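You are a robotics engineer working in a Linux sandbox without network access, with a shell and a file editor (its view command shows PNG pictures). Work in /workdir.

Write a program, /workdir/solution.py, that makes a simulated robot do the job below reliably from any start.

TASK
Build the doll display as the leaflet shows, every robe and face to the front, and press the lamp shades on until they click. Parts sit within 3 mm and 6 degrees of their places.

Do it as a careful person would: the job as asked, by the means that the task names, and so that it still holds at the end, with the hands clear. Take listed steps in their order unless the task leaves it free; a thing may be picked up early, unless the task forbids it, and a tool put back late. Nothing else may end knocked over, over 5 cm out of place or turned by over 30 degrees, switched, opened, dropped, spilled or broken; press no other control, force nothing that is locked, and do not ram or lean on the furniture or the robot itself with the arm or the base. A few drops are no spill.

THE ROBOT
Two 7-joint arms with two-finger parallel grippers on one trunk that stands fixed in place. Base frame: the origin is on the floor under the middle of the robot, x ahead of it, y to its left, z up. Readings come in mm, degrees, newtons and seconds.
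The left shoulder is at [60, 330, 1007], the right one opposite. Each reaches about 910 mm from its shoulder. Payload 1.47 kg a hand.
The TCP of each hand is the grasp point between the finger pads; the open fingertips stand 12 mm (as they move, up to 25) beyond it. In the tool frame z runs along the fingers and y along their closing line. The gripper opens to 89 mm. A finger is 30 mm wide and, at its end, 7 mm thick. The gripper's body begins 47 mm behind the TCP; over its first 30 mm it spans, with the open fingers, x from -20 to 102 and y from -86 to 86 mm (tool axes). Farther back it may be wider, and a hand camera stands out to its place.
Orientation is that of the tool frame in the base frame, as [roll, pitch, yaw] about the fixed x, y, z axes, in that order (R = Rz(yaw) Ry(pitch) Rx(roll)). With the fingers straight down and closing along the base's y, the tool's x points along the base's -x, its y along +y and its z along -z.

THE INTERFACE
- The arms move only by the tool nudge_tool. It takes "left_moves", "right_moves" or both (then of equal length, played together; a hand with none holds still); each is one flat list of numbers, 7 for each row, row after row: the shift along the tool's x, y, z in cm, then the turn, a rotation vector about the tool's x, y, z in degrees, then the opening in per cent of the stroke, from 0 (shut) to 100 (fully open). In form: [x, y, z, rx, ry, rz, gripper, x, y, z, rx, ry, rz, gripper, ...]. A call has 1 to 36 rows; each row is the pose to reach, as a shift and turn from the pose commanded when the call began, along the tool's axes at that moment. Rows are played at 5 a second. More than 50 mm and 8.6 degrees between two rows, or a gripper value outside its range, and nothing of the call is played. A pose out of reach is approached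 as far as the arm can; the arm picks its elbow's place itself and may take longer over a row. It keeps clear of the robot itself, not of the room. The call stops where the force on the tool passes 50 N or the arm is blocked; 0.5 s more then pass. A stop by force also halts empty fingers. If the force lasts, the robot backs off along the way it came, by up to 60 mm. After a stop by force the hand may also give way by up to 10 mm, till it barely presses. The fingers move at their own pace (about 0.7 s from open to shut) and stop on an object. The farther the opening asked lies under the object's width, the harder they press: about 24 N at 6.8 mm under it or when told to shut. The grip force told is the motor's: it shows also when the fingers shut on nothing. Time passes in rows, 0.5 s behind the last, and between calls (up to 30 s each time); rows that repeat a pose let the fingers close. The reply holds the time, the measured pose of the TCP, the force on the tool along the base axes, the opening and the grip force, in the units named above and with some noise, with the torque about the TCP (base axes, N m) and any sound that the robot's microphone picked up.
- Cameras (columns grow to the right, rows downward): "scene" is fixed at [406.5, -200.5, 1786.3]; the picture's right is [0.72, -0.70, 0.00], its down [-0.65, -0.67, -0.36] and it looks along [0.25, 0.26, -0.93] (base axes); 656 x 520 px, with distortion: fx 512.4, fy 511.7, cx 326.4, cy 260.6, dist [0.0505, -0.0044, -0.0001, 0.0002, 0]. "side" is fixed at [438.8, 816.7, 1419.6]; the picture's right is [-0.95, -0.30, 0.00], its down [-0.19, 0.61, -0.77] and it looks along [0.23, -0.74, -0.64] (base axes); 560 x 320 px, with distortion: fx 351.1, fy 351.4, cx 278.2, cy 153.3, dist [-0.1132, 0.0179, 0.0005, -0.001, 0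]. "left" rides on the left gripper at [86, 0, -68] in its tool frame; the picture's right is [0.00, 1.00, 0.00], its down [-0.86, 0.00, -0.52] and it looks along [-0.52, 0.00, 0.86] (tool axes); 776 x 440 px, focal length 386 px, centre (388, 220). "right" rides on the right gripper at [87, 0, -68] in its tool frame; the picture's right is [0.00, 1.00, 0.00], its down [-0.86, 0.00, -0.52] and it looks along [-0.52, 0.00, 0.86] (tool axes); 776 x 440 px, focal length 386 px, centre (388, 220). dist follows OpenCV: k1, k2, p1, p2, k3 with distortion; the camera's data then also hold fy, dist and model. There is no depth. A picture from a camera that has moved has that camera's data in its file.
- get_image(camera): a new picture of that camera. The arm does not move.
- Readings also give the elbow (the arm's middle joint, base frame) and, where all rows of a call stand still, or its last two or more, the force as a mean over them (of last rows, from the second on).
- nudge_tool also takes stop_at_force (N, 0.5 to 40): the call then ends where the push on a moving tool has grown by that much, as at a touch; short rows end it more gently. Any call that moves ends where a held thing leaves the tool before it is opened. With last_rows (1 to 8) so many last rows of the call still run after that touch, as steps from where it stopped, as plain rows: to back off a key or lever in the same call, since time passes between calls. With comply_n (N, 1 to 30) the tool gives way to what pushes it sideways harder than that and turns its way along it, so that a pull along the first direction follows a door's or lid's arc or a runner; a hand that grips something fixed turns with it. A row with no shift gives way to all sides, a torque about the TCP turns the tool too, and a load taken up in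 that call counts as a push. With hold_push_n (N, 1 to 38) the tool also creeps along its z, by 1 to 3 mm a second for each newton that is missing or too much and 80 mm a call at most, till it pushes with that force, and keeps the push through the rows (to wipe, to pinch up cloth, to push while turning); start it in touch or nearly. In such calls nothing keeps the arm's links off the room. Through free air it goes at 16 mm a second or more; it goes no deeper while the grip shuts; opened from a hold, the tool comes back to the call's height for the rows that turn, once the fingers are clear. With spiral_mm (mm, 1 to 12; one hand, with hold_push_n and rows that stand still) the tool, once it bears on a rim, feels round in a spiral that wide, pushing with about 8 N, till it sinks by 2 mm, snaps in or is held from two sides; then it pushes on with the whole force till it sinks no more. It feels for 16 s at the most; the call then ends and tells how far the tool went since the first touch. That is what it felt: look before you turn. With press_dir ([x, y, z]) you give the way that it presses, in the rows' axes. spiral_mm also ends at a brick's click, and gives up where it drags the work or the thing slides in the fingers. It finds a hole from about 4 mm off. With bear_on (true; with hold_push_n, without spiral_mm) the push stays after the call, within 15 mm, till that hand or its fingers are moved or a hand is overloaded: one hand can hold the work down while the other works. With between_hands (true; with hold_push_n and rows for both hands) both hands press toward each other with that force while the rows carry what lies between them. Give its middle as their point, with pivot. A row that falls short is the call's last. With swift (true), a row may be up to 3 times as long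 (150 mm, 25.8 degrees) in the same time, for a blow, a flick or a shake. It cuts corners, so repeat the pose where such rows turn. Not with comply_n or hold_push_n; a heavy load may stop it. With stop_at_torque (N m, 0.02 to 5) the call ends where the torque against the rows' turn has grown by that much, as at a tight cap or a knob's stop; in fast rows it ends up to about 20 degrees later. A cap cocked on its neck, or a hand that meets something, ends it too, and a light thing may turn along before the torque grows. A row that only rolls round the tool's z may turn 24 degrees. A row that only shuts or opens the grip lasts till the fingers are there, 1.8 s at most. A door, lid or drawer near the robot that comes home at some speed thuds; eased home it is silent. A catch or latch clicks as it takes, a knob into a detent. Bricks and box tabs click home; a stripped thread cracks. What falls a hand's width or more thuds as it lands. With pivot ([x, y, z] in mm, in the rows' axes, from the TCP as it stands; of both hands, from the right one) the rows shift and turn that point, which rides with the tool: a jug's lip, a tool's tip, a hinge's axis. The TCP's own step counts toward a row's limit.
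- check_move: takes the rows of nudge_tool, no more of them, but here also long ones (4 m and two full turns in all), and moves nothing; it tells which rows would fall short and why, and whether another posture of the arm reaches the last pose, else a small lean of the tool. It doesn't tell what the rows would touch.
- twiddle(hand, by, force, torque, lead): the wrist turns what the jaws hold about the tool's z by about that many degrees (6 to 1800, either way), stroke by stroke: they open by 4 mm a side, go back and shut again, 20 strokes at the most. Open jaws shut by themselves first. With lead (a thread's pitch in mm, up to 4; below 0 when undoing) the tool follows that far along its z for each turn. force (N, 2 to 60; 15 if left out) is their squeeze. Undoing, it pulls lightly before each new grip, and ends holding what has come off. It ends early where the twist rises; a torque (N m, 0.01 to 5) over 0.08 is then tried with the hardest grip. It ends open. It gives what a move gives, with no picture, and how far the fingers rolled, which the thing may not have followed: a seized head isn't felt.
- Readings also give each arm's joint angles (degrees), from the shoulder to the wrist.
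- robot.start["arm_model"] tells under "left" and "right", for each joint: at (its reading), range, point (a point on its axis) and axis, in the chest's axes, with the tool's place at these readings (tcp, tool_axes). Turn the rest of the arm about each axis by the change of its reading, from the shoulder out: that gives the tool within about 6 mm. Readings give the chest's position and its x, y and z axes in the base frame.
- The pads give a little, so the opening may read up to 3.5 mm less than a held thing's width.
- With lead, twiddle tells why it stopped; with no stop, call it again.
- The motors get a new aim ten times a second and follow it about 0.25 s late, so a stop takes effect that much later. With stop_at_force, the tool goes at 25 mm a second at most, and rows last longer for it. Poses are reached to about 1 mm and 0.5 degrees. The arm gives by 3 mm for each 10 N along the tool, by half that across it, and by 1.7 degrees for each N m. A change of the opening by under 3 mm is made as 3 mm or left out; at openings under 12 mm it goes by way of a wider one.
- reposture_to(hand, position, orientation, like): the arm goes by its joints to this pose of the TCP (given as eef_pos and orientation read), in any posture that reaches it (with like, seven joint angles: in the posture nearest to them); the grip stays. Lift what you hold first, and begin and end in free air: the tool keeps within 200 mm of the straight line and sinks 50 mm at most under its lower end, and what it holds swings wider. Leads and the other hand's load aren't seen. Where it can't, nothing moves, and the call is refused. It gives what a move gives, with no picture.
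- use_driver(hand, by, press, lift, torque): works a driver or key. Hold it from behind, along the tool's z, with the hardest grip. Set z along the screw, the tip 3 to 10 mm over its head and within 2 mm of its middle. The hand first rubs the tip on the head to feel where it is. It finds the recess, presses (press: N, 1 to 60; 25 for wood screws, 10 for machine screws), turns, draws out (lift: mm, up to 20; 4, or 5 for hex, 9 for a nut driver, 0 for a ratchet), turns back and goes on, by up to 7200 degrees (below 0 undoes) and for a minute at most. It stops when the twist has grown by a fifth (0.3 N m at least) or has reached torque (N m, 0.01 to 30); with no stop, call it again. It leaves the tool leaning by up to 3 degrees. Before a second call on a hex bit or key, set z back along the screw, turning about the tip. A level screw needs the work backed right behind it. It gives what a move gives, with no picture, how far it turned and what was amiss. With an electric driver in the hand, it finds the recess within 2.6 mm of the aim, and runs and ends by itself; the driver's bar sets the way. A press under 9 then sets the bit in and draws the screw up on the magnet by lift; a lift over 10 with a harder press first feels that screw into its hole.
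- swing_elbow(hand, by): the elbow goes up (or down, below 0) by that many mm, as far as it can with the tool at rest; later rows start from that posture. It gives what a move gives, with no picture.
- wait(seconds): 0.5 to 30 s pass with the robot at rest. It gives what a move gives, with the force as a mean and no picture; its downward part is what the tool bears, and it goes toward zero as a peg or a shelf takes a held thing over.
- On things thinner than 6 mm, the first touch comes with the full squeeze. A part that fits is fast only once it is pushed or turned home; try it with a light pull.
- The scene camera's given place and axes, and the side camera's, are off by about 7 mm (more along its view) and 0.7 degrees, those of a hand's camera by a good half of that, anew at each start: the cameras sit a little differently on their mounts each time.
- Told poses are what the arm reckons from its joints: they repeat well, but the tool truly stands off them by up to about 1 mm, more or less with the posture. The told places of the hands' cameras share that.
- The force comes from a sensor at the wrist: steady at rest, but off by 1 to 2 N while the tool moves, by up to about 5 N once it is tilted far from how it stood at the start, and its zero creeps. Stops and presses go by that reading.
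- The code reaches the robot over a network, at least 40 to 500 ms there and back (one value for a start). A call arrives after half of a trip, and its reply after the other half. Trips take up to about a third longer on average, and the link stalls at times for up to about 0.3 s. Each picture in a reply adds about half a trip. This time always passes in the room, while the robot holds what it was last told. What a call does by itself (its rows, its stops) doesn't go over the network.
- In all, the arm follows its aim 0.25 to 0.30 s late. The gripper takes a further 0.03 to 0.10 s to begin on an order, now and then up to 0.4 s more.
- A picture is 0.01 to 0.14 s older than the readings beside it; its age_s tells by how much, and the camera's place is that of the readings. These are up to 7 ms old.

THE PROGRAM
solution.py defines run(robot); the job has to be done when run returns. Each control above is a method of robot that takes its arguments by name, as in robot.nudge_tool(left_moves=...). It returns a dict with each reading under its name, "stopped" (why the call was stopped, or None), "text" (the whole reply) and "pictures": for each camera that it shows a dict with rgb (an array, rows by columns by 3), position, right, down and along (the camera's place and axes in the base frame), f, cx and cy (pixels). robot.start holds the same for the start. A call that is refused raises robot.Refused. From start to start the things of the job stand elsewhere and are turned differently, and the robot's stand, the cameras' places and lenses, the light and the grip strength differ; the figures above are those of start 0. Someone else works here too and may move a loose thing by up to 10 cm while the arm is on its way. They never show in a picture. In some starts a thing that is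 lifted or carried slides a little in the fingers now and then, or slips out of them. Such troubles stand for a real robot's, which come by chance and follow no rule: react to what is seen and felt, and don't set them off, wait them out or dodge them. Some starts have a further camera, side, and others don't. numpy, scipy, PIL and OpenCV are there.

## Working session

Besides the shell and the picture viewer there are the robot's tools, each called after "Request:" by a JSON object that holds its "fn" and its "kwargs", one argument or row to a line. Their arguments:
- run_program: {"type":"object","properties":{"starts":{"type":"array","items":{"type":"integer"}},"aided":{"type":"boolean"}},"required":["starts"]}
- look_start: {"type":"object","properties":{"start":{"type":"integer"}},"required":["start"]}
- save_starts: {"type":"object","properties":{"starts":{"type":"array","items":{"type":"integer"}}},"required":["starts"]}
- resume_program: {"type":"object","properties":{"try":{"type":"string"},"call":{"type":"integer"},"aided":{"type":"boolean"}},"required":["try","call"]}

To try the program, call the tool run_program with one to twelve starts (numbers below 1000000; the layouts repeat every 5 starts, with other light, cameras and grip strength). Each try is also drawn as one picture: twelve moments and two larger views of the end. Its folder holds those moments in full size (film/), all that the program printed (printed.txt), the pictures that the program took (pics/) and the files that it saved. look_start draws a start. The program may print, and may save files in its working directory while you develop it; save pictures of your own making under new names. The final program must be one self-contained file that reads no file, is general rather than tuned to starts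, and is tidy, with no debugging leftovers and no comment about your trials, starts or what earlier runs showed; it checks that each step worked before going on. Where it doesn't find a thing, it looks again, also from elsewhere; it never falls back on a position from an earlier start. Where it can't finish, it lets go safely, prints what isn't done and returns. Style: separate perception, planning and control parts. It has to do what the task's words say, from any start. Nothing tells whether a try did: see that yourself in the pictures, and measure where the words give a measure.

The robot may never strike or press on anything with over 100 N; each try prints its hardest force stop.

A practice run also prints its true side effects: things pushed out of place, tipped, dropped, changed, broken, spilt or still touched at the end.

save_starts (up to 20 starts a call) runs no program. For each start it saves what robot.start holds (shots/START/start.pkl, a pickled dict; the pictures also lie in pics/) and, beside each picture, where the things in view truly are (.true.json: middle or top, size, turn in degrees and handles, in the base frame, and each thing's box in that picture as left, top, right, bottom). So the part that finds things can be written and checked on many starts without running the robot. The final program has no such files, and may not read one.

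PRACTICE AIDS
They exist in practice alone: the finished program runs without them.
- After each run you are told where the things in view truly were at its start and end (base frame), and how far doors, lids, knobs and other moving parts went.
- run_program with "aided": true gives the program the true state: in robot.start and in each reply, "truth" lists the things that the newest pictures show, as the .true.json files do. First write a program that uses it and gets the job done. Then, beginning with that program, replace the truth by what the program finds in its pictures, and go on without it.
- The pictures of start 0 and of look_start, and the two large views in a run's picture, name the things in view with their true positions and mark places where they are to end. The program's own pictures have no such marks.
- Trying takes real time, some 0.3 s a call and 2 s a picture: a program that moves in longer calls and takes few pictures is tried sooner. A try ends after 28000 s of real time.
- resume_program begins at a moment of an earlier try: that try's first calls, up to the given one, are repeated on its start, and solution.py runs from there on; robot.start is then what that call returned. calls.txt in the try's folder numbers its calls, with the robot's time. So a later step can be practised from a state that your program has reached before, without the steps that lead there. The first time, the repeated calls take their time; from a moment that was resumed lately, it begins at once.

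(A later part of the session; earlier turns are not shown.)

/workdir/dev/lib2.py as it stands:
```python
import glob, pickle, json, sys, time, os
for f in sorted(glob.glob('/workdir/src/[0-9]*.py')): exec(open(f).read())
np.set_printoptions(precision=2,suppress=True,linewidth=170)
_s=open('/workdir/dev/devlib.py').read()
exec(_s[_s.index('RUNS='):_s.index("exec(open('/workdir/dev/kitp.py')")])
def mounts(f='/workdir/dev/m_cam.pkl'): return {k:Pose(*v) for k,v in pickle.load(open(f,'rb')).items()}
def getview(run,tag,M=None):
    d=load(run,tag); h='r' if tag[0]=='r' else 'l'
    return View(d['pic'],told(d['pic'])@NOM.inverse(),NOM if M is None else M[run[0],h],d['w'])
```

```bash
cd /workdir && cat src/4_scene.py && cat src/2_kit.py
```

```text
class Thing:
    """A thing in the room. Its pose is kept relative to its base: a thing that bears it, an arm, or None for the floor."""

    def __init__(self, name, kind, holder=None, support=None, seat=None):
        self.name, self.kind, self.shape = name, kind, kind.shape
        self.holder, self.support, self.seat = holder, support, seat
        self.base, self.local, self.seated, self.clicked = None, None, False, False

    @property
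    def known(self):
        return self.local is not None and (not isinstance(self.base, Thing) or self.base.known)

    @property
    def held(self):
        return self.base is not None and not isinstance(self.base, Thing)

    @property
    def pose(self):
        return self.local if self.base is None else self.base.pose @ self.local

    @property
    def root(self):
        return self.base.root if isinstance(self.base, Thing) else self

    @property
    def home(self):
        """Where the leaflet wants it. It faces halfway between its support's front and the display's."""
        base, front = self.support.pose, self.support.root.pose.yaw
        return Pose.upright(base(self.seat), front + wrap(base.yaw - front) / 2 * (self.support.kind.symmetry == 1))

    @property
    def turn(self):
        """How far it is turned from the leaflet's way."""
        return 0 if self.kind.symmetry == SPINS else wrap(self.pose.yaw - self.home.yaw, 360 / self.kind.symmetry)

    @property
    def entered(self):
        """Whether it sticks in its seat, all the way or not."""
        if not self.known or self.base is not self.support:
            return False
        off = self.local.p - self.seat
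        return np.hypot(*off[:2]) < 3 and off[2] < self.kind.entry - 3 and self.pose.tilt < 10

    def put(self, pose, base):
        self.base, self.local, self.seated = base, pose if base is None else base.pose.inverse() @ pose, False

    def seat_near(self, pose):
        """The nearest place at which it could stand properly on its base."""
        if self.base is None:
            return np.array([*pose.p[:2], TABLE])
        seats = [self.seat] if self.base is self.support else [hole.p for hole in self.base.kind.holes]
        return min(self.base.pose(seats), key=lambda seat: np.linalg.norm(seat - pose.p))

    def seen_at(self, pose):
        """Takes a measured pose. If it stands properly its height is known, and what bears it must have moved along."""
        self.put(pose, self.base)
        if self.held or pose.tilt > 3 + max(self.kind.play):
            return
        off = pose.p - self.seat_near(pose)
        if abs(off[2]) > 3.5 or np.hypot(*off[:2]) > 8:
            return
        pose = Pose(pose.p, pose.R) if max(self.kind.play) > 1 else Pose.upright(pose.p, pose.yaw)
        if self.base:
            period = 360 / self.kind.symmetry
            turn = wrap(pose.yaw - self.base.pose.yaw, period)
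            if self.base is self.support:
                pose = pose @ Pose.upright((0, 0, 0), self.base.pose.yaw + turn - pose.yaw)
            root = self.root
            root.local = root.local.shifted(off * (1, 1, 0)).turned(turn * (self.kind is STEP) * UP, pose.p)
        self.put(pose.shifted(-off[2] * UP), self.base)
        self.seated = True

    def rests_on(self, other):
        return isinstance(self.base, Thing) and (self.base is other or self.base.rests_on(other))


class Scene:
    """Where the things are, as far as the pictures have shown."""
    SURE = 0.6  # the share of its edges that a thing has to show

    def __init__(self):
        self.things = {name: Thing(name, kind) for name, kind in FIXTURES.items()}
        holes = {name: iter(kind.holes) for name, kind in FIXTURES.items()}
        for name, kind, holder, support, seat in LEAFLET:
            thing = self.things[name] = Thing(name, kind, self.things.get(holder), self.things[support], seat)
            if holder:
                thing.base, thing.local = thing.holder, next(holes[holder])
        self.dais, self.parts = self.things['dais'], [self.things[name] for name, *_ in LEAFLET]

    def bodies(self, without=None, bearing=True):
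        """The shapes and poses of the known things at rest, less one of them and, unless bearing, what it bears."""
        return [(thing.shape, thing.pose) for thing in self.things.values()
                if thing.known and not thing.root.held and thing is not without and (bearing or not thing.rests_on(without))]

    def held_by(self, arm):
        return next((thing for thing in self.parts if thing.base is arm), None)

    def load(self, thing, pose=Pose()):
        """A thing's shape and those of all that it bears, each with its pose."""
        return [(thing.shape, pose)] + [body for other in self.things.values() if other.base is thing and other.local
                                        for body in self.load(other, pose @ other.local)]

    @staticmethod
    def best_views(shape, pose, views, count=4):
        """The nearest views that have a shape at this pose in sight."""
        middle = pose(shape.centre)
        views = [view for view in views if view.shows(middle, -0.7 * shape.radius if shape.radius > 45 else 5)]
        return sorted(views, key=lambda view: np.linalg.norm(view.camera.p - middle))[:count]

    def fit(self, thing, shape, guess, views, reach=3., rise=1., lean=0., method=Fit):
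        """A pose near a guess: within about reach sideways, rise upward and lean in degrees."""
        turn = min(10., np.degrees(reach / shape.radius))
        if guess.tilt > 20:
            return method(shape, guess, views, [reach] * 3 + [turn, turn, 3 * turn], self.bodies(thing), guess.R)
        slack = [reach, reach, rise, *np.maximum(thing.kind.play, lean), turn]
        return method(shape, guess, views, slack, self.bodies(thing), guess.R, (0, 0, 0))

    def accept(self, thing, fit):
        sure = fit.score > self.SURE and fit.count >= 20
        if sure:
            thing.seen_at(fit.pose)
        return sure

    def track(self, thing, views, **slack):
        """Corrects a thing's pose by the views; tells whether they show it there."""
        return self.accept(thing, self.fit(thing, thing.shape, thing.pose, views, method=simplest_fit, **slack))

    def track_held(self, thing, view):
        """The same for a thing in the fingers."""
        pivot = thing.pose.inverse()(view.tool.p + 8 * view.tool.R[:, 2]) * UP
        lean = 4 if thing.shape.radius < 45 else 1
        slack = [3, 1, 3, lean, 1.5 * lean, lean]
        return self.accept(thing, simplest_fit(thing.shape, thing.pose, [view], slack, (), view.tool.R, pivot))

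    def respin(self, thing, views):
        """Finds out anew which way a small thing faces."""
        if thing.shape.marks and thing.shape.radius < 45:
            thing.seen_at(best_spin(thing.shape, thing.pose, views, self.bodies(thing)))

    def merit(self, thing, shape, pose, reach, views):
        """How well the views agree with a shape near a guess (0 to 1), and the pose at which they do."""
        views = self.best_views(shape, pose, views)
        if not views:
            return 0, pose
        pose = self.fit(thing, shape, pose, views, reach).pose
        if shape.marks and shape.radius < 45:
            pose = best_spin(shape, pose, views[:3], self.bodies(thing))
        fit = self.fit(thing, shape, pose, views, reach / 3)
        return fit.score * min(1., fit.count / 30), fit.pose

    def guesses(self, thing, shape, last, views):
        """Groups of (pose, base) at which a thing may be, each with how far it may be off; the likelier groups first."""
        if last:
            yield [last], 2.5
        known, rough = self.bodies(thing), 4 + shape.radius / 15
        if thing.holder and thing.holder.known:
            taken = [other.pose.p for other in self.parts if other.known and other.base is thing.holder]
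            holes = [thing.holder.pose @ hole for hole in thing.holder.kind.holes]
            yield [(hole, thing.holder) for hole in holes if all(np.linalg.norm(p - hole.p) > 15 for p in taken)], 2.5
        if not thing.holder:
            turns = (0, 180) if thing.support is None else (0,)
            yield [(pose @ Pose.upright((0, 0, 0), turn), None) for pose in propose(shape, views, known, TABLE, False) for turn in turns], rough
        if thing.support:
            yield [(pose, None) for pose in propose(shape, views, known, TABLE, True)], rough

    def find(self, thing, views):
        """Looks for a thing where it was, then all over the views; tells whether it was found."""
        load = self.load(thing)
        shape = assembly(load) if len(load) > 1 else thing.shape
        if thing.known and not self.best_views(shape, thing.pose, views):
            return False
        last, thing.local = (thing.pose, thing.base) if thing.known else None, None
        found = [(self.SURE, None, None)]
        for group, reach in self.guesses(thing, shape, last, views):
            found += [(*self.merit(thing, shape, pose, reach, views), base) for pose, base in group]
            merit, pose, base = max(found, key=lambda entry: entry[0])
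            if merit > 0.7:
                break
        if pose:
            thing.base = base
            thing.seen_at(pose)
        elif last:
            thing.put(*last)
        return pose is not None
# ------------------------------------------------------------------------------------------------ the kit

TABLE = 740.
SPINS = 40  # steps in which a turn about a thing's axis is planned


def peg(radius, z, at, tone=unit([0, 1, 0.3])):
    return lathe([(radius, z), (radius, z + 8), (radius - 0.9, z + 11)], 'wood', tone, at, 16)


def dais_shape():
    size = (-80, 80), (-150, 150), (1, 19.6)
    solids = [box(*size, 'black', None), box((-76, -12), (-95, 95), (19, 20.1), 'red', None)]
    solids += [peg(3.85, 19.7, (-46, y)) for y in (-60, 0, 60)] + [peg(4.9, 20, (26, y), LIGHT) for y in (-75, 75)]
    marks = lacquered(*size, DARK) + [frame((-76, -12), (-95, 95), 20.1, RED)]
    marks += [frame((64.9, 71.1), (y - 43.2, y + 43.2), 19.6, DARK) for y in (-90, 0, 90)]
    marks += [frame((-59.45, -32.55), (y - 13.45, y + 13.45), 19.6, ANY) for y in (-122, 122)]
    return Shape(solids, marks)


def step_shape():
    size = (-27.8, 27.8), (-134.8, 134.8), (0.5, 39.8)
    return Shape([box(*size, 'red', None)] + [peg(3.7, 39.8, (0, y)) for y in (-42, 42)],
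                 lacquered(*size, RED) + [Mark(ring(4.5, 39.8, (0, y), 16), UP, DARK) for y in (-110, 110)])


def body_shape(paint, radius, height, top, collar):
    """A dome with a hole on top; collar gives the latitude and the spread of each of the robe's V-shaped edges."""
    waist, rise = height / 4, 0.75 * height
    profile = [(0.92 * radius, 0), (0.97 * radius, 0.04 * height), (0.992 * radius, 0.12 * height)]
    profile += arc(radius, waist, 1.025 * rise, 0, int(np.degrees(np.arccos(4.2 / radius))))
    marks = [motif(radius, waist, rise, [(0, low), (wide, 70), (wide - 4.5, 77)], side * unit([0, 1, 1]))
             for (low, wide), side in zip(collar, (1, -1, 1))]

    def white(points):
        longitude = np.degrees(np.abs(np.arctan2(points[:, 1], -points[:, 0])))
        latitude = np.degrees(np.arcsin(np.clip((points[:, 2] - waist) / rise, -1, 1)))
        low, wide = collar[0]
        return (longitude < wide * np.minimum(1, (latitude - low) / (70 - low))) | ((longitude < 22) & (np.abs(latitude + 5) < 13))

    return Shape([lathe(profile, paint)], marks + [Mark(ring(4.15, top, count=20), UP, DARK)], white)


def head_shape(headgear, marks):
    hairline = [(0, -70), (45, -58), (70, -32), (75.6, -10), (72.1, 6), (62, 24), (40, 40.8), (20, 47), (0, 49.5)]

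    def white(points):
        radius = np.hypot(points[:, 0], points[:, 1])
        longitude, latitude = np.degrees([np.arctan2(points[:, 1], -points[:, 0]), np.arctan2(points[:, 2] - 27, radius)])
        return (np.hypot(longitude / 74, (latitude + 11) / 59.5) < 1) & (radius > 4.5)

    return Shape([lathe(arc(12.6, 27, 12.6), 'black'), lathe([(2.6, 0), (4, 3), (4, 16)], 'wood', count=16), *headgear],
                 [motif(12.6, 27, 12.6, hairline, LIGHT), *marks], white)


def bare_head_shape():
    return head_shape([lathe(arc(4.7, 42, 4.7), 'black', DARK, count=16)], [Mark(ring(4.25, 44.5, count=20), UP, LIGHT)])


def hatted_head_shape():
    return head_shape([lathe([(8, 38), (4.06, 47)], 'black', DARK, count=20), box((5.4, 7), (-3.15, 3.15), (41, 62.4), 'black', DARK)],
                      [Mark(ring(4.06, 47, count=24), UP, LIGHT), frame((5.4, 7), (-3.15, 3.15), 62.4, LIGHT)])


def crowned_head_shape():
    star = ring(1, 49.9, count=24)
    star[:, :2] *= np.resize([11.75, 10.25, 8.8, 10.25], 25)[:, None]
    return head_shape([lathe([(5, 39), (11.4, 49.9)], 'gold', None, count=6)], [Mark(star, UP, unit([1, 0.8, 0]))])


def stem_shape():
    return Shape([lathe([(2.8, 0), (4.2, 3), (4.2, 13)], 'black', count=16),
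                  lathe([(11.85, 13), (11.85, 15.9), (5.5, 19)], 'black', DARK),
                  lathe([(5.5, 19), (5.5, 55)], 'black', count=24),
                  lathe([(5.5, 55), (9.87, 61.4), (9.87, 62.9)], 'black'),
                  lathe([(3.1, 62.9), (3.1, 69), (2.1, 72.8)], 'gold', None, count=16)], [Mark(ring(2.1, 72.8, count=16), UP, LIGHT)])


def shade_shape():
    profile = [(9.6, 0), (14, 4), (15.8, 8), (17.1, 12), (17.4, 16.5), (17.45, 21), (16.3, 25), (13.6, 29.5), (12.6, 33)]
    return Shape([lathe(profile, 'white'), lathe([(11.45, 33), (11.45, 35.2)], 'black')])


def leaf_shape():
    panel = [(-39.2, 3.2), (39.2, 3.2), (39.2, 150.6), (-39.2, 150.6), (-39.2, 3.2)]
    marks = [Mark([(2.94 * side, y, z) for y, z in panel[::side]], [side, 0, 0], unit([1, 0.6, -0.6]), 0.03) for side in (-1, 1)]
    return Shape([box((-2.6, 2.6), (-42.5, 42.5), (0, 154.5), 'gold')], marks + [frame((-2.4, 2.4), (-42.1, 42.1), 155, ANY)])


def tree_shape(paint, tone):
    """A pot and a crown, on which the blossoms or fruits lie in a golden spiral."""
    turns = rotation('ZY', 107 - 137.5 * np.arange(20), np.degrees(np.arccos(0.91 - 0.0435 * np.arange(20))))
    marks = [Mark(turn[:, 2] * [19.9, 19.9, 22.1] + 46 * UP + ring(2.2, 0, count=10) @ turn.T, turn[:, 2], unit(tone))
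             for turn in turns]
    return Shape([box((-13, 13), (-13, 13), (0, 21.3), 'wood'), lathe([(2.5, 21.3), (2.5, 34)], 'black', count=12),
                  lathe([(2.5, 31), (16.7, 38.2)] + arc(18.45, 46.2, 22.45, 0), paint)], marks)


def block_shape(x, y, height):
    return Shape([box((-x, x), (-y, y), (0, height), 'wood')], [frame((-x, x), (-y, y), height, LIGHT)])


@dataclass(frozen=True, eq=False)
class Kind:
    """What is known of a sort of thing."""
    shape: Shape
    symmetry: int = 1          # so many turns about its axis serve alike
    width: float = 0           # between the pads
    girth: float = 0           # what the open fingers have to pass
    bites: tuple = ()          # best first: height on its axis, corner of the pad (1: the camera's side), distance from the pad's edges
    sides: tuple = (1, 0, 0)   # every nth of the hand's spins suits its sides, from which on, and what any other costs
    tilt: float = 45           # the hand's lean that shows it best
    entry: float = 0           # how far it slides into or onto its seat
    weight: float = 0.4        # newtons, at the most
    keyed: bool = False        # whether its seat takes it only when turned right
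    play: tuple = (0.1, 0.1)   # how far it may lean where it stands, about its x and y
    holes: tuple = ()          # of a holder: where things stand in it


def body_kind(paint, large):
    if large:
        shape = body_shape(paint, 25.9, 47, 46.35, [(35.9, 49.5), (47.6, 31.5), (53, 22.6)])
        return Kind(shape, width=50.5, girth=52, bites=((11.75, -1, 6.7),), entry=11)
    shape = body_shape(paint, 21.9, 40, 39, [(29.8, 57), (43.1, 36.5), (49.8, 26.2)])
    return Kind(shape, width=43, girth=44, bites=((10, -1, 5.5),), entry=11)


def head_kind(shape):
    return Kind(shape, width=24.5, girth=26, bites=((27, -1, 6),), sides=(5, 0, 4), entry=15)


def tree_kind(paint, tone):
    return Kind(tree_shape(paint, tone), 4, 37.2, 42, ((46, -1, 12),), tilt=40, entry=8, keyed=True)


BARE_HEAD = head_kind(bare_head_shape())
STEP = Kind(step_shape(), 2, 56, 58, ((24, -1, 12),), (20, 10, np.inf), entry=11, weight=3, keyed=True)
STEM = Kind(stem_shape(), SPINS, 12, 24, ((40, 1, 5),), tilt=28, entry=13)
SHADE = Kind(shade_shape(), SPINS, 34.4, 35, ((18.5, -1, 10),), entry=9.5)
LEAF = Kind(leaf_shape(), 2, 85.5, 86, ((143, -1, 7), (147, -1, 5), (149, -1, 4)), (20, 0, np.inf), 30, 14, keyed=True, play=(0.5, 4))

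# The things that parts stand on or in; they stay where they are. A holder's holes come in the order in which it is packed.
FIXTURES = {
    'dais': Kind(dais_shape()),
    'rack': Kind(block_shape(52.5, 68.6, 22), holes=tuple(
        Pose((0, y, 6), rotation('xyz', 0, lean, 90)) for y, lean in ((-38.6, -3), (51.1, 3), (6.1, 3)))),
    'head block': Kind(block_shape(45, 75, 24), holes=tuple(
        Pose((x, y, 8.4)) for x, y in ((-26, -28), (-26, 28), (26, 56), (26, 0), (26, -56)))),
    'stem block': Kind(block_shape(25, 55, 22), holes=(Pose((0, -28, 9)), Pose((0, 28, 9)))),
}

# The leaflet's steps in their order: the part, its kind, its holder, what it goes on, and where.
LEAFLET = [
    ('step', STEP, None, 'dais', (26, 0, 20)),
    ('blue body', body_kind('blue', True), None, 'step', (0, 42, 40)),
    ('purple body', body_kind('purple', True), None, 'step', (0, -42, 40)),
    ('hatted head', head_kind(hatted_head_shape()), 'head block', 'blue body', (0, 0, 31)),
    ('crowned head', head_kind(crowned_head_shape()), 'head block', 'purple body', (0, 0, 31)),
    ('right stem', STEM, 'stem block', 'step', (0, -110, 27)),
    ('left stem', STEM, 'stem block', 'step', (0, 110, 27)),
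    ('left shade', SHADE, None, 'left stem', (0, 0, 63)),
    ('right shade', SHADE, None, 'right stem', (0, 0, 63)),
    ('right leaf', LEAF, 'rack', 'dais', (68, -90, 6)),
    ('left leaf', LEAF, 'rack', 'dais', (68, 90, 6)),
    ('middle leaf', LEAF, 'rack', 'dais', (68, 0, 6)),
    ('pink body', body_kind('pink', False), None, 'dais', (-46, 60, 20)),
    ('yellow body', body_kind('yellow', False), None, 'dais', (-46, 0, 20)),
    ('green body', body_kind('green', False), None, 'dais', (-46, -60, 20)),
    ('left bare head', BARE_HEAD, 'head block', 'pink body', (0, 0, 24)),
    ('middle bare head', BARE_HEAD, 'head block', 'yellow body', (0, 0, 24)),
    ('right bare head', BARE_HEAD, 'head block', 'green body', (0, 0, 24)),
    ('green tree', tree_kind('green', (1, 0, -0.3)), None, 'dais', (-46, 122, 12)),
    ('pink tree', tree_kind('pink', (0, 1, 0.7)), None, 'dais', (-46, -122, 12)),
]


# ------------------------------------------------------------------------------------------------ the hand

def fingertip(width):
    """How far beyond the TCP the fingers end at an opening."""
    return np.sqrt(55 ** 2 - (width / 2 - 8.93) ** 2) - 29.76


def slab(half, y, root, end, round_off):
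    """A layer of a finger, with rounded corners at its end."""
    corner = [(half - round_off * (1 - np.cos(a)), end - round_off * (1 - np.sin(a))) for a in np.radians([0, 30, 60, 90])]
    return Solid([(side * x, face, z) for x, z in corner + [(half, root)] for side in (-1, 1) for face in y], 'black', DARK)


@lru_cache(200)
def fingers_shape(width):
    """Both fingers in the tool frame: pad, plate, bar and knuckle."""
    tip, solids = fingertip(width), []
    for side in (-1, 1):
        def layer(inner, outer):
            return side * (width / 2 + inner), side * (width / 2 + outer)
        solids += [slab(14.7, layer(0, 1.8), tip - 40, tip - 0.9, 2.8), slab(15.85, layer(1.8, 6.9), tip - 38, tip, 3.2),
                   slab(7.7, layer(6.9, 13.9), tip - 40, tip - 8.5, 4), box((-19, 19), layer(2, 24), (tip - 56, tip - 35), 'black', None)]
    return Shape(solids)


@lru_cache(200)
def hand_cloud(width, whole=True):
    """Points all over the whole hand, or only its fingers, in the tool frame."""
    def tapered(*levels):
        return Solid([(i * x, j * y, z) for x, y, z in levels for i in (-1, 1) for j in (-1, 1)])
    fingers = fingers_shape(width).solids
    bulk = [tapered((20, width / 2 + 25, fingertip(width) - 45), (22, width / 2 + 44, -62), (22, width / 2 + 44, -76)),
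            tapered((23, 54, -45), (40, 46, -150)), box((-56, -30), (-18, 18), (-119, -79)),
            box((20, 109), (-17, 17), (-100, -63)), lathe([(44, -150), (44, -280)], count=12)] if whole else []
    return np.concatenate([solid.points for solid in fingers + bulk] + [solid.surface(6)[0] for solid in fingers]
                          + [solid.surface(14)[0] for solid in bulk]).astype(np.float32)


def leaning(heading, tilt):
    """The hand's rotation with its fingers tilted from straight down toward a heading, the camera on the upper side."""
    return rotation('ZY', heading, -np.asarray(tilt)) @ np.diag([1., -1, -1])
```

```bash
cd /workdir && cat dev/dbg.py dev/mk.sh dev/sm.sh dev/lg.sh dev/th.py dev/ed.py; grep -l "leant" runs/*/log.txt; grep -h "leant" runs/*/log.txt | cut -c1-250 | head -20
```

```text
# ======================= dev hooks =======================
import pickle, time, traceback, sys, os
np.set_printoptions(precision=1,suppress=True,linewidth=200)
_LOG=open('log.txt','w',buffering=1); _T0=time.time(); _ST=dict(n=0,t=0,calls=0,truth=None)
def log(*a): print('[%4d %4.0f c%d]'%(time.time()-_T0,_ST['t'],_ST['calls']),*a,file=_LOG)
_print=print
def print(*a,**k):
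    _print(*a,**k)
    if 'file' not in k: log('PRINT',*a)
def ht(R): return '(%d,%d)'%(round(np.degrees(np.arctan2(R[0,1],-R[1,1]))),round(np.degrees(np.arcsin(R[2,0]))))
def eul(R): return Rotation.from_matrix(R).as_euler('xyz',degrees=True)
class Spy:
    def __init__(s,r): s.r=r; s.start=r.start; s.Refused=r.Refused
    def __getattr__(s,n):
        def f(**k):
            _ST['calls']+=1
            try: r=getattr(s.r,n)(**k)
            except s.Refused as e: log('REFUSED',n,str(e)[:150]); raise
            _ST['t']=r.get('time',_ST['t'])
            if n=='get_image': _ST['truth']=r.get('truth')
            o={a:b for a,b in k.items() if not a.endswith('moves')}
            if n=='check_move' and 'every row is in reach' not in r['text']: log('   check:',r['text'][:300].replace('\n',' | '))
            if n=='reposture_to' and _ST['b'].scene.held_by(_ST['b'].arms[k['hand']=='right']): log('   SWING WITH LOAD')
            if n=='reposture_to' and VERBOSE: log('   repo',np.array(r[k['hand']+'_eef_pos']),np.array(k['like']).astype(int),np.array(r[k['hand']+'_joint angles']).astype(int))
            if n=='nudge_tool':
                h='left' if 'left_moves' in k else 'right'
                extra=[l.replace('the force on the tool changed by as much as was asked','FORCE').replace('; the commanded pose is now the measured one','') for l in r['text'].split('\n') if not l.startswith(('left_','right_','time','chest','truth')) and 'joints allow' not in l]
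                if 'press_dir' in o: o.pop('press_dir')
                if 'hold_push_n' in o or o.get('stop_at_force',0) not in (0,3,15) or r['stopped'] or VERBOSE: log('   nudge',h[0],len(k[h+'_moves'])//7,o,np.array(r[h+'_eef_pos']),'F',np.array(r[h+'_contact_force']),np.array(r[h+'_joint angles']).astype(int) if VERBOSE else '','w%.1f'%r[h+'_width'],' | '.join(extra)[:330])
                elif any('heard' in l for l in extra): log('   sound',extra)
            return r
        return f
VERBOSE=False
def _wrap(cls,name,after):
    old=getattr(cls,name)
    def new(*a,**k):
        r=old(*a,**k); after(r,*a,**k); return r
    setattr(cls,name,new)
def _looked(v,arm):
    _ST['n']+=1; v.n=_ST['n']; v.picture['n']=v.n
    sc=_ST['b'].scene
    st={n:(t.pose.p,t.pose.R,getattr(t.base,'name',getattr(t.base,'hand',None))) for n,t in sc.things.items() if t.known}
    pickle.dump(dict(pic=v.picture,tool=(v.tool.p,v.tool.R),mount=(arm.mount.p,arm.mount.R),w=v.width,hand=arm.hand,state=st,truth=_ST['truth']),open('v%03d.pkl'%v.n,'wb'))
    log('  look',v.n,arm.hand[0],arm.pose.p,ht(arm.pose.R),'w%.1f'%arm.width,'ag%d'%arm.chain.agility(arm.joints))
_wrap(Arm,'look',_looked)
def _true(thing,pose):
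    T=_ST['truth']
    if isinstance(T,dict): T=T.get('things')
    if not T: return ''
    key={'hatted':'hatted','crowned':'crowned'}.get(thing.name.split()[0],thing.name.split()[-1])
    c=pose(thing.shape.centre); L=[t for t in T if key in t['name']]
    if not L: return ''
    t=min(L,key=lambda t:np.linalg.norm(np.array(t['centre'])-c))
    if np.linalg.norm(np.array(t['centre'])-c)>25: return ''
    return 'TRUE d%s foot %g yaw %g tilt %g'%(np.array(t['centre'][:2])-c[:2],t['foot_top_z'][0],wrap(t['yaw']+90),t['tilt'])
_acc=Scene.accept
def _accept(s,thing,fit):
    before=thing.pose; r=_acc(s,thing,fit); d=before.inverse()@fit.pose
    ns=[v.picture.get('n') for _,v in fit.sights]
    log('  fit',thing.name,'held' if thing.held else '',ns,'OK' if r else 'FAIL','%.2f/%d'%(fit.score,fit.count),'d',fit.pose.p-before.p,eul(d.R),'at',fit.pose.p,eul(fit.pose.R),_true(thing,fit.pose))
    pickle.dump((thing.name,ns,fit.pose.p,fit.pose.R,fit.score),_FITS); _FITS.flush()
    return r
_FITS=open('fits.pkl','wb')
Scene.accept=_accept
_wrap(Scene,'find',lambda r,s,t,v:log('  find',t.name,r,*((t.pose.p,eul(t.pose.R)) if r else ())))
_wrap(Planner,'transfer',lambda r,s,t:(t.held and r and r.base is t.support and not r.sink>1) or log('  plan',t.name,*((r.arm.hand,ht((t.pose@r.grip).R),ht((r.target@r.grip).R),getattr(r.base,'name',None),r.target.p,round(r.target.yaw,1),'grip',r.grip.p,eul(r.grip.R)) if r else ['NONE'])))
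_wrap(Builder,'pick',lambda r,s,t:log('  lifted',t.base.force))
_wrap(Builder,'withdraw',lambda r,s,a,t,*x,**k:log('  PLACED',t.name,'seated',t.seated,'turn %.1f'%t.turn))
_wrap(Arm,'set_fingers',lambda r,a,o:log('   fingers',o,'w%.1f'%a.width,a.pose.p,'F',a.force))
_wrap(Builder,'calibrate',lambda r,s,a:(pickle.dump((a.mount.p,a.mount.R),open('mount_%s.pkl'%a.hand,'wb')),log('  mount',a.mount.p,eul(a.mount.R))))
_ins=Builder.insert
def _insert(s,arm,thing,goal,sink):
    log('  insert',thing.name,'goal',goal.p)
    try: return _ins(s,arm,thing,goal,sink)
    finally: log('  inserted, tool-goal',arm.pose.p-goal.p,'F',arm.force)
Builder.insert=_insert
_fp=Builder.fit_part
def _fit_part(s,thing):
    if ONLY and not any(o in thing.name for o in ONLY): return True
    log('=====',thing.name); _save(s); return _fp(s,thing)
Builder.fit_part=_fit_part
ONLY=[]; RESUME=None; LIMIT=2
class Enough(Exception): pass
_rec=Builder.recover
def _recover(s,*a,**k):
    _ST['rec']=_ST.get('rec',0)+1
    if _ST['rec']>LIMIT: raise Enough()
    _save(s); return _rec(s,*a,**k)
Builder.recover=_recover
def _save(b):
    S=dict(things={n:(getattr(t.base,'name',getattr(t.base,'hand',None)),t.local and (t.local.p,t.local.R),{k:v for k,v in vars(t).items() if isinstance(v,(bool,int,np.bool_))}) for n,t in b.scene.things.items()},
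           arms=[((a.mount.p,a.mount.R),a.opening) for a in b.arms],start=_ST['start'])
    pickle.dump(S,open('state_c%d.pkl'%_ST['calls'],'wb'))
def _load(spy):
    import glob
    S=pickle.load(open(glob.glob('/workdir/runs/%s*/state_c%d.pkl'%RESUME)[0],'rb')); now=spy.start; spy.start=_ST['start']=S['start']
    b=Builder(spy); _ST['calls']=RESUME[1]; now=spy.r.wait(seconds=.5); _ST['calls']+=1
    for a,(m,o) in zip(b.arms,S['arms']):
        a.note(now); a.mount=Pose(*m); a.opening=o; pickle.dump(m,open('mount_%s.pkl'%a.hand,'wb'))
    for n,(base,loc,v) in S['things'].items():
        t=b.scene.things[n]; t.base={**b.scene.things,'left':b.arms[0],'right':b.arms[1]}.get(base); t.local=loc and Pose(*loc); vars(t).update(v)
    b.begin=lambda:None
    return b
MAIN=lambda b:b.build()
def run(robot):
    _ST['start']=robot.start
    b=_ST['b']=_load(Spy(robot)) if RESUME else Builder(Spy(robot))
    try: MAIN(b)
    except Enough: print('ENOUGH')
    except Exception: print(traceback.format_exc()[-900:])
    log('END')
#!/bin/bash
# mk.sh [extra python lines] -> dev build ; mk.sh final -> clean build
cd /workdir; python3 - "$@" <<'P'
import sys,glob
s='\n\n\n'.join(open(f).read().strip('\n') for f in sorted(glob.glob('src/[0-9]*.py')))+'\n'
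if sys.argv[1:]!=['final']: s+=open('dev/dbg.py').read()+'\n'.join(sys.argv[1:])+'\n'
compile(s,'solution.py','exec'); open('solution.py','w').write(s); print(len(s.split('\n')),'lines')
P
#!/bin/bash
# sm.sh RUN : per-start summary
for d in runs/$1*; do echo "## $d $(tail -n1 $d/log.txt | cut -c1-24)"; grep -E "PRINT|heard: t|seated False" $d/log.txt | sed -E 's/^\[ *[0-9]+ +[0-9]+ (c[0-9]+)\] */\1 /; s/  +/ /g' | cut -c1-150 | head -${2:-8}; done
#!/bin/bash
# lg.sh run from-pattern [n] [exclude-regex]
sed -n "/$2/,\$p" runs/$1*/log.txt | grep -Ev "${4:-XXXX}" | head -${3:-60} | sed -E 's/^\[ *[0-9]+ +[0-9]+ (c[0-9]+)\] */\1 /; s/  +/ /g; s/\[ /[/g; s/ \]/]/g; s/stopped in row/row/; s/ \((left|right) hand\)//' | sed -E 's/; the commanded pose now lies.*got//; s/stop_at_force/saf/' | cut -c1-${W:-200}
# th.py RUN name-substring : true history (changes only)
import sys,glob,pickle,numpy as np
run=glob.glob('/workdir/runs/%s*'%sys.argv[1])[0]; last={}
for f in sorted(glob.glob(run+'/v*.pkl')):
    T=pickle.load(open(f,'rb'))['truth']
    if isinstance(T,dict): T=T.get('things')
    L=[(t['centre'],(t['yaw']+90+180)%360-180,t['tilt']) for t in T or [] if sys.argv[2] in t['name']]
    for c,y,t in L:
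        k=min(last,key=lambda k:np.linalg.norm(np.array(last[k][0])-c),default=None)
        if k is None or np.linalg.norm(np.array(last[k][0])-c)>15: k=len(last)
        elif np.abs(np.r_[np.array(last[k][0])-c,last[k][1]-y,last[k][2]-t]).max()<float(sys.argv[3]) if len(sys.argv)>3 else last[k]==(c,y,t): continue
        last[k]=(c,y,t); print(f[-7:-4],k,c,y,t,end=' | ')
def sub(f,a,b):
    import glob
    f=glob.glob(f'/workdir/src/{f}*')[0] if isinstance(f,int) else f
    s=open(f).read(); assert s.count(a)==1,(f,a,s.count(a)); open(f,'w').write(s.replace(a,b))
def span(f,a,b,new):
    import glob
    f=glob.glob(f'/workdir/src/{f}*')[0] if isinstance(f,int) else f
    s=open(f).read(); assert s.count(a)==1,(f,a,s.count(a)); i=s.index(a); j=s.index(b,i) if b else len(s); open(f,'w').write(s[:i]+new+s[j:])
runs/015_start1/log.txt
runs/023_start1/log.txt
runs/024_start1/log.txt
runs/025_start1/log.txt
runs/029_start31/log.txt
runs/029_start33/log.txt
runs/029_start34/log.txt
[ 103  132 c79]    nudge l 19 {'stop_at_force': 7} [755.8  54.2 802.3] F [ 0.7 -0.1 -2. ]  w55.9 the left forearm leant on something, up to 17 N | stopped in row 15 (left hand): FORCE; the commanded pose now lies on the row's line, as far along as th
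[ 115  146 c91]    nudge l 19 {'stop_at_force': 7} [755.5  53.7 799.7] F [-0.9  0.2 -2.3]  w55.9 the left forearm leant on something, up to 17 N | stopped in row 16 (left hand): FORCE; the commanded pose now lies on the row's line, as far along as th
[ 107  125 c74]    nudge l 24 {'stop_at_force': 6} [755.7  53.4 801.8] F [ 0.5  0.1 -1.9]  w55.9 the left forearm leant on something, up to 13 N | stopped in row 11 (left hand): FORCE; the commanded pose now lies on the row's line, as far along as th
[ 119  137 c84]    nudge l 24 {'stop_at_force': 6} [755.7  53.3 801.5] F [ 0.5  0.4 -1.6]  w55.9 the left forearm leant on something, up to 15 N | stopped in row 14 (left hand): FORCE; the commanded pose now lies on the row's line, as far along as th
[ 144  161 c104]    nudge l 24 {'stop_at_force': 6} [755.5  54.3 799.9] F [ 0.6 -0.8 -1.8]  w55.9 the left forearm leant on something, up to 17 N | stopped in row 15 (left hand): FORCE; the commanded pose now lies on the row's line, as far along as t
[ 157  174 c114]    nudge l 24 {'stop_at_force': 6} [755.6  54.2 799.7] F [ 0.6 -0.2 -2.1]  w55.9 the left forearm leant on something, up to 16 N | stopped in row 17 (left hand): FORCE; the commanded pose now lies on the row's line, as far along as t
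[ 110  128 c75]    nudge l 24 {'stop_at_force': 6} [755.   53.4 802.3] F [ 0.5 -0.2 -1.9]  w55.9 the left forearm leant on something, up to 9 N | stopped in row 11 (left hand): FORCE; the commanded pose now lies on the row's line, as far along as the
[ 125  141 c85]    nudge l 24 {'stop_at_force': 6} [755.8  53.2 802.1] F [ 0.5  0.  -2. ]  w55.9 the left forearm leant on something, up to 17 N | stopped in row 15 (left hand): FORCE; the commanded pose now lies on the row's line, as far along as th
[ 151  165 c105]    nudge l 24 {'stop_at_force': 6} [756.3  53.4 800.7] F [ 0.4  0.  -2.2]  w55.9 the left forearm leant on something, up to 20 N | stopped in row 17 (left hand): FORCE; the commanded pose now lies on the row's line, as far along as t
[ 103  129 c75]    nudge l 24 {'stop_at_force': 6} [755.6  53.3 802.6] F [-0.2  0.1 -1.8]  w55.9 the left forearm leant on something, up to 11 N | stopped in row 13 (left hand): FORCE; the commanded pose now lies on the row's line, as far along as th
[ 113  141 c85]    nudge l 24 {'stop_at_force': 6} [755.1  53.6 801.5] F [-0.4  0.6 -2.1]  w55.9 the left forearm leant on something, up to 11 N | stopped in row 13 (left hand): FORCE; the commanded pose now lies on the row's line, as far along as th
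[ 122  153 c95]    nudge l 24 {'stop_at_force': 6} [756.3  54.4 802.1] F [ 0.5  0.  -2.1]  w55.9 the left forearm leant on something, up to 14 N | stopped in row 13 (left hand): FORCE; the commanded pose now lies on the row's line, as far along as th
[ 133  166 c105]    nudge l 24 {'stop_at_force': 6} [756.   54.7 801.1] F [-0.6 -1.6 -3.1]  w55.9 the left forearm leant on something, up to 19 N | stopped in row 17 (left hand): FORCE; the commanded pose now lies on the row's line, as far along as t
[ 203  121 c74]    nudge l 24 {'stop_at_force': 6} [755.2  53.8 802.2] F [-0.1 -0.3 -1.9]  w56.0 the left forearm leant on something, up to 10 N | stopped in row 13 (left hand): FORCE; the commanded pose now lies on the row's line, as far along as th
[ 214  133 c84]    nudge l 24 {'stop_at_force': 6} [755.7  53.4 801.8] F [-0.1 -0.4 -1.8]  w56.0 the left forearm leant on something, up to 15 N | stopped in row 15 (left hand): FORCE; the commanded pose now lies on the row's line, as far along as th
[ 225  144 c94]    nudge l 24 {'stop_at_force': 6} [756.1  53.  801. ] F [-1.1  0.3 -0.9]  w56.0 the left forearm leant on something, up to 5 N | stopped in row 10 (left hand): FORCE; the commanded pose now lies on the row's line, as far along as the
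[ 236  156 c104]    nudge l 24 {'stop_at_force': 6} [755.2  53.8 800.3] F [ 1.1 -3.2 -2. ]  w56.0 the left forearm leant on something, up to 6 N | stopped in row 9 (left hand): FORCE; the commanded pose now lies on the row's line, as far along as the
[ 224  142 c76]    nudge l 24 {'stop_at_force': 6} [753.5  62.6 802.7] F [-0.6  0.7 -1.9]  w56.0 the left forearm leant on something, up to 12 N | stopped in row 13 (left hand): FORCE; the commanded pose now lies on the row's line, as far along as th
[ 238  156 c86]    nudge l 24 {'stop_at_force': 6} [753.4  62.7 803. ] F [-1.   1.4 -1.7]  w56.0 the left forearm leant on something, up to 9 N | stopped in row 12 (left hand): FORCE; the commanded pose now lies on the row's line, as far along as the
[ 250  169 c96]    nudge l 24 {'stop_at_force': 6} [753.4  62.3 802.4] F [-3.3 -0.1 -1. ]  w56.0 the left forearm leant on something, up to 6 N | stopped in row 10 (left hand): FORCE; the commanded pose now lies on the row's line, as far along as the
```

```bash
cd /workdir && ls runs/029_start33 | grep -v "^v[0-9]" | head -30; ls runs/029_start33/film; W=220 dev/lg.sh 029_start33 "===== step" 30; grep -h "leant" runs/029_start31/log.txt runs/029_start34/log.txt | cut -c1-170; grep -n "reposture\|nudge" runs/029_start33/calls.txt | sed -n 1,3p | cut -c1-300
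```

```text
calls.txt
film
film.png
fits.pkl
log.txt
mount_left.pkl
mount_right.pkl
pics
printed.txt
solution.py
state_c187.pkl
state_c228.pkl
state_c254.pkl
state_c260.pkl
state_c340.pkl
state_c365.pkl
state_c387.pkl
state_c412.pkl
state_c438.pkl
state_c466.pkl
state_c490.pkl
state_c516.pkl
state_c53.pkl
state_c558.pkl
state_c593.pkl
00_0s.png
01_44s.png
02_68s.png
03_137s.png
04_192s.png
05_238s.png
06_329s.png
07_410s.png
08_598s.png
09_825s.png
10_915s.png
11_1055s.png
c53 ===== step
c53 plan step left (-90,45) (-92,45) dais [752.7 58.2 760.] 177.7 grip [-0. -4.1 32.4] [180. -45. 90.]
c60 look 13 l [589.9 78.1 825.1] (-90,45) w66.8 ag111
c60 fit step [13] OK 0.92/162 d [0.6 1. -0.1] [-0. -0. 0.2] at [590.8 74.9 739.9] [-0. -0. -180.] TRUE d[-0.8 -0.9] foot 740 yaw 0 tilt 0
c63 look 14 l [591.3 78.9 772.5] (-90,45) w66.8 ag114
c63 fit step [14] OK 0.97/158 d [-0.2 -1.1 -0.9] [-0. -0. 0.] at [590.6 73.8 739.1] [-0. -0. -179.9] TRUE d[-0.6 0.2] foot 740 yaw 0 tilt 0
c65 fingers 0 w56.0 [590.7 78.2 772.7] F [0.4 0.4 -0.1]
c66 lifted [0. 0.5 -2.3]
c67 look 15 l [590.4 78. 791.6] (-90,45) w56.0 ag113
c67 fit step held [15] OK 0.97/112 d [0.1 -0.7 -1.] [-0.1 0. -0.] at [590.3 73. 757.9] [-0.2 0. -179.9] TRUE d[-0.3 1.] foot 758 yaw 0 tilt 0
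c70 look 16 l [753.9 103.6 816.2] (-92,45) w56.0 ag50
c70 fit step held [16] OK 0.92/106 d [0. -0. 0.5] [0. 0. -0.] at [753.7 98.3 783.] [0.3 0.1 178.1] TRUE d[-0.7 0.5] foot 783 yaw -2 tilt 0
c70 fit dais [16] OK 0.96/173 d [-0.4 -0.1 -1.1] [0. -0. 0.1] at [726.4 59.2 738.9] [0. -0. -2.2] TRUE d[-0.4 -0.2] foot 740 yaw -2 tilt 0
c74 look 17 l [752.5 62.8 810.8] (-92,45) w56.0 ag46
c74 fit step held [17] OK 0.92/107 d [0. 0.1 0.1] [-0. 0. -0.] at [752.3 57.9 777.7] [-0.1 0.1 177.8] TRUE d[-0.2 1.2] foot 778 yaw -2 tilt 0
c74 fit dais [16, 17] OK 0.94/366 d [-0. -0.2 -0.9] [0. -0. -0.] at [726.3 59. 739.1] [0. -0. -2.2] TRUE d[-0.3 -0.] foot 740 yaw -2 tilt 0
c74 insert step goal [752.6 63. 793.1]
c76 nudge l 24 {'saf': 6} [753.5 62.6 802.7] F [-0.6 0.7 -1.9] w56.0 the left forearm leant on something, up to 12 N | row 13: FORCE
c77 inserted, tool-goal [-0.4 -0.3 17.1] F [0.3 0.7 -2.]
c80 look 18 l [753.1 102.5 816.5] (-92,45) w56.0 ag49
c80 fit step held [18] OK 0.94/108 d [0. 0.1 0.1] [-0. 0. -0.] at [752.8 97.6 783.4] [-0.2 0. 177.7] TRUE d[-0.8 1.5] foot 783 yaw -2 tilt 0
c80 fit dais [18] OK 0.94/171 d [-0.1 -0.2 -0.6] [0. -0. 0.] at [726.2 58.9 739.4] [0. -0. -2.2] TRUE d[-0.2 0.1] foot 740 yaw -2 tilt 0
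c84 look 19 l [752.1 63. 809.6] (-92,45) w56.0 ag46
c84 fit step held [19] OK 0.92/108 d [-0. 0.1 -0.] [-0.1 0. -0.] at [751.8 58. 776.5] [0.1 0. 177.7] TRUE d[-0.8 0.9] foot 776 yaw -2 tilt 0
c84 fit dais [18, 19] OK 0.96/373 d [0.2 0.4 -0.4] [0. -0. -0.] at [726.4 59.3 739.6] [0. -0. -2.3] TRUE d[-0.4 -0.3] foot 740 yaw -2 tilt 0
c84 insert step goal [752.6 63.2 793.1]
c86 nudge l 24 {'saf': 6} [753.4 62.7 803.] F [-1. 1.4 -1.7] w56.0 the left forearm leant on something, up to 9 N | row 12: FORCE
c87 inserted, tool-goal [0.3 -0.5 17.1] F [0.2 0.9 -2.3]
c90 look 20 l [753.5 103.1 816.9] (-92,45) w56.0 ag49
c90 fit step held [20] OK 0.93/109 d [-0. -0. 0.1] [-0. 0. 0.] at [753.3 98.1 783.9] [0.1 0.1 177.8] TRUE d[-0.2 0.9] foot 783 yaw -2 tilt 0
[ 203  121 c74]    nudge l 24 {'stop_at_force': 6} [755.2  53.8 802.2] F [-0.1 -0.3 -1.9]  w56.0 the left forearm leant on something, up to 10 N | stopped in row 13 (left
[ 214  133 c84]    nudge l 24 {'stop_at_force': 6} [755.7  53.4 801.8] F [-0.1 -0.4 -1.8]  w56.0 the left forearm leant on something, up to 15 N | stopped in row 15 (left
[ 225  144 c94]    nudge l 24 {'stop_at_force': 6} [756.1  53.  801. ] F [-1.1  0.3 -0.9]  w56.0 the left forearm leant on something, up to 5 N | stopped in row 10 (left 
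[ 236  156 c104]    nudge l 24 {'stop_at_force': 6} [755.2  53.8 800.3] F [ 1.1 -3.2 -2. ]  w56.0 the left forearm leant on something, up to 6 N | stopped in row 9 (left 
[ 195  134 c72]    nudge l 24 {'stop_at_force': 6} [758.   68.8 802.2] F [-0.5  0.9 -0.8]  w56.0 the left forearm leant on something, up to 9 N | stopped in row 13 (left 
[ 208  148 c82]    nudge l 24 {'stop_at_force': 6} [757.7  68.7 798.5] F [-0.6  0.8 -0.1]  w56.0 the left forearm leant on something, up to 16 N | stopped in row 16 (left
1:1 3.9 s reposture_to
3:3 12.2 s nudge_tool
4:4 13.4 s nudge_tool
```

View /workdir/runs/029_start33/film/03_137s.png

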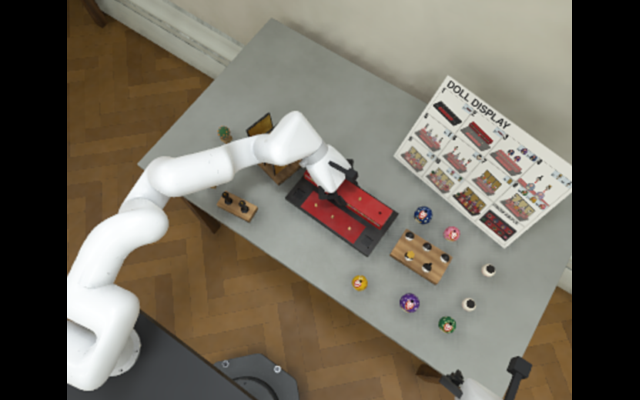

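```bash
cd /workdir && cat dev/u2.py; ls shots/0
```

```text
exec(open('/workdir/dev/lib2.py').read())
PO=pickle.load(open('/workdir/dev/poses.pkl','rb'))
NM={'dais':'dais','rack':'rack','head block':'hblock','stem block':'sblock','step':'step','blue body':'blue','purple body':'purple','hatted head':'hat','crowned head':'crown','right stem':'stem0','left stem':'stem1','left shade':'shade0','right shade':'shade1','right leaf':'leaf2','left leaf':'leaf0','middle leaf':'leaf1','pink body':'pink','yellow body':'yellow','green body':'green','left bare head':'bare0','middle bare head':'bare1','right bare head':'bare2','green tree':'gtree','pink tree':'ptree'}
class A:
    def __init__(s,st,h): s.hand=h; s.chain=Chain(st,h)
def ht(R): return round(np.degrees(np.arctan2(R[0,1],-R[1,1]))),round(np.degrees(np.arcsin(R[2,0])))
def world(run):
    st=pickle.load(open(f'/workdir/shots/{run}/start.pkl','rb')); sc=Scene(); arms=[A(st,h) for h in('left','right')]
    for n,t in sc.things.items(): t.put(Pose(*PO[run,NM[n]][2:]),t.holder)
    return sc,arms,Planner(sc,arms)
if __name__=='__main__':
  for run in sys.argv[1]:
    sc,arms,pl=world(run)
    for t in sc.parts:
      for k in range(3):
        t0=time.time(); tr=pl.transfer(t); dt=time.time()-t0
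        if tr is None: print(run,t.name,'NONE'); t.put(t.home,t.support); break
        T=Terrain(sc.bodies(t)); cl=np.r_[hand_cloud(gape(t.kind)),hand_cloud(t.kind.width,False)]
        a,b=t.pose@tr.grip,tr.target@tr.grip
        print(run,t.name.ljust(17),tr.arm.hand[0],ht(a.R),ht(b.R),'room',T.room(a(cl)),T.room(b(cl)),'stretch',round(tr.arm.chain.stretch(a.p,a.R)),round(tr.arm.chain.stretch(b.p,b.R)),'ag %d'%tr.arm.chain.agility(tr.posture),(lambda q:None if q is None else int(tr.arm.chain.agility(q)))(tr.arm.chain.follow(tr.posture,b)),'z%.0f'%tr.grip.p[2],tr.base and tr.base.name,'%.1fs'%dt)
        t.put(tr.target,tr.base)
        if tr.base is t.support and abs(t.turn)<2: break
pics
start.pkl
```

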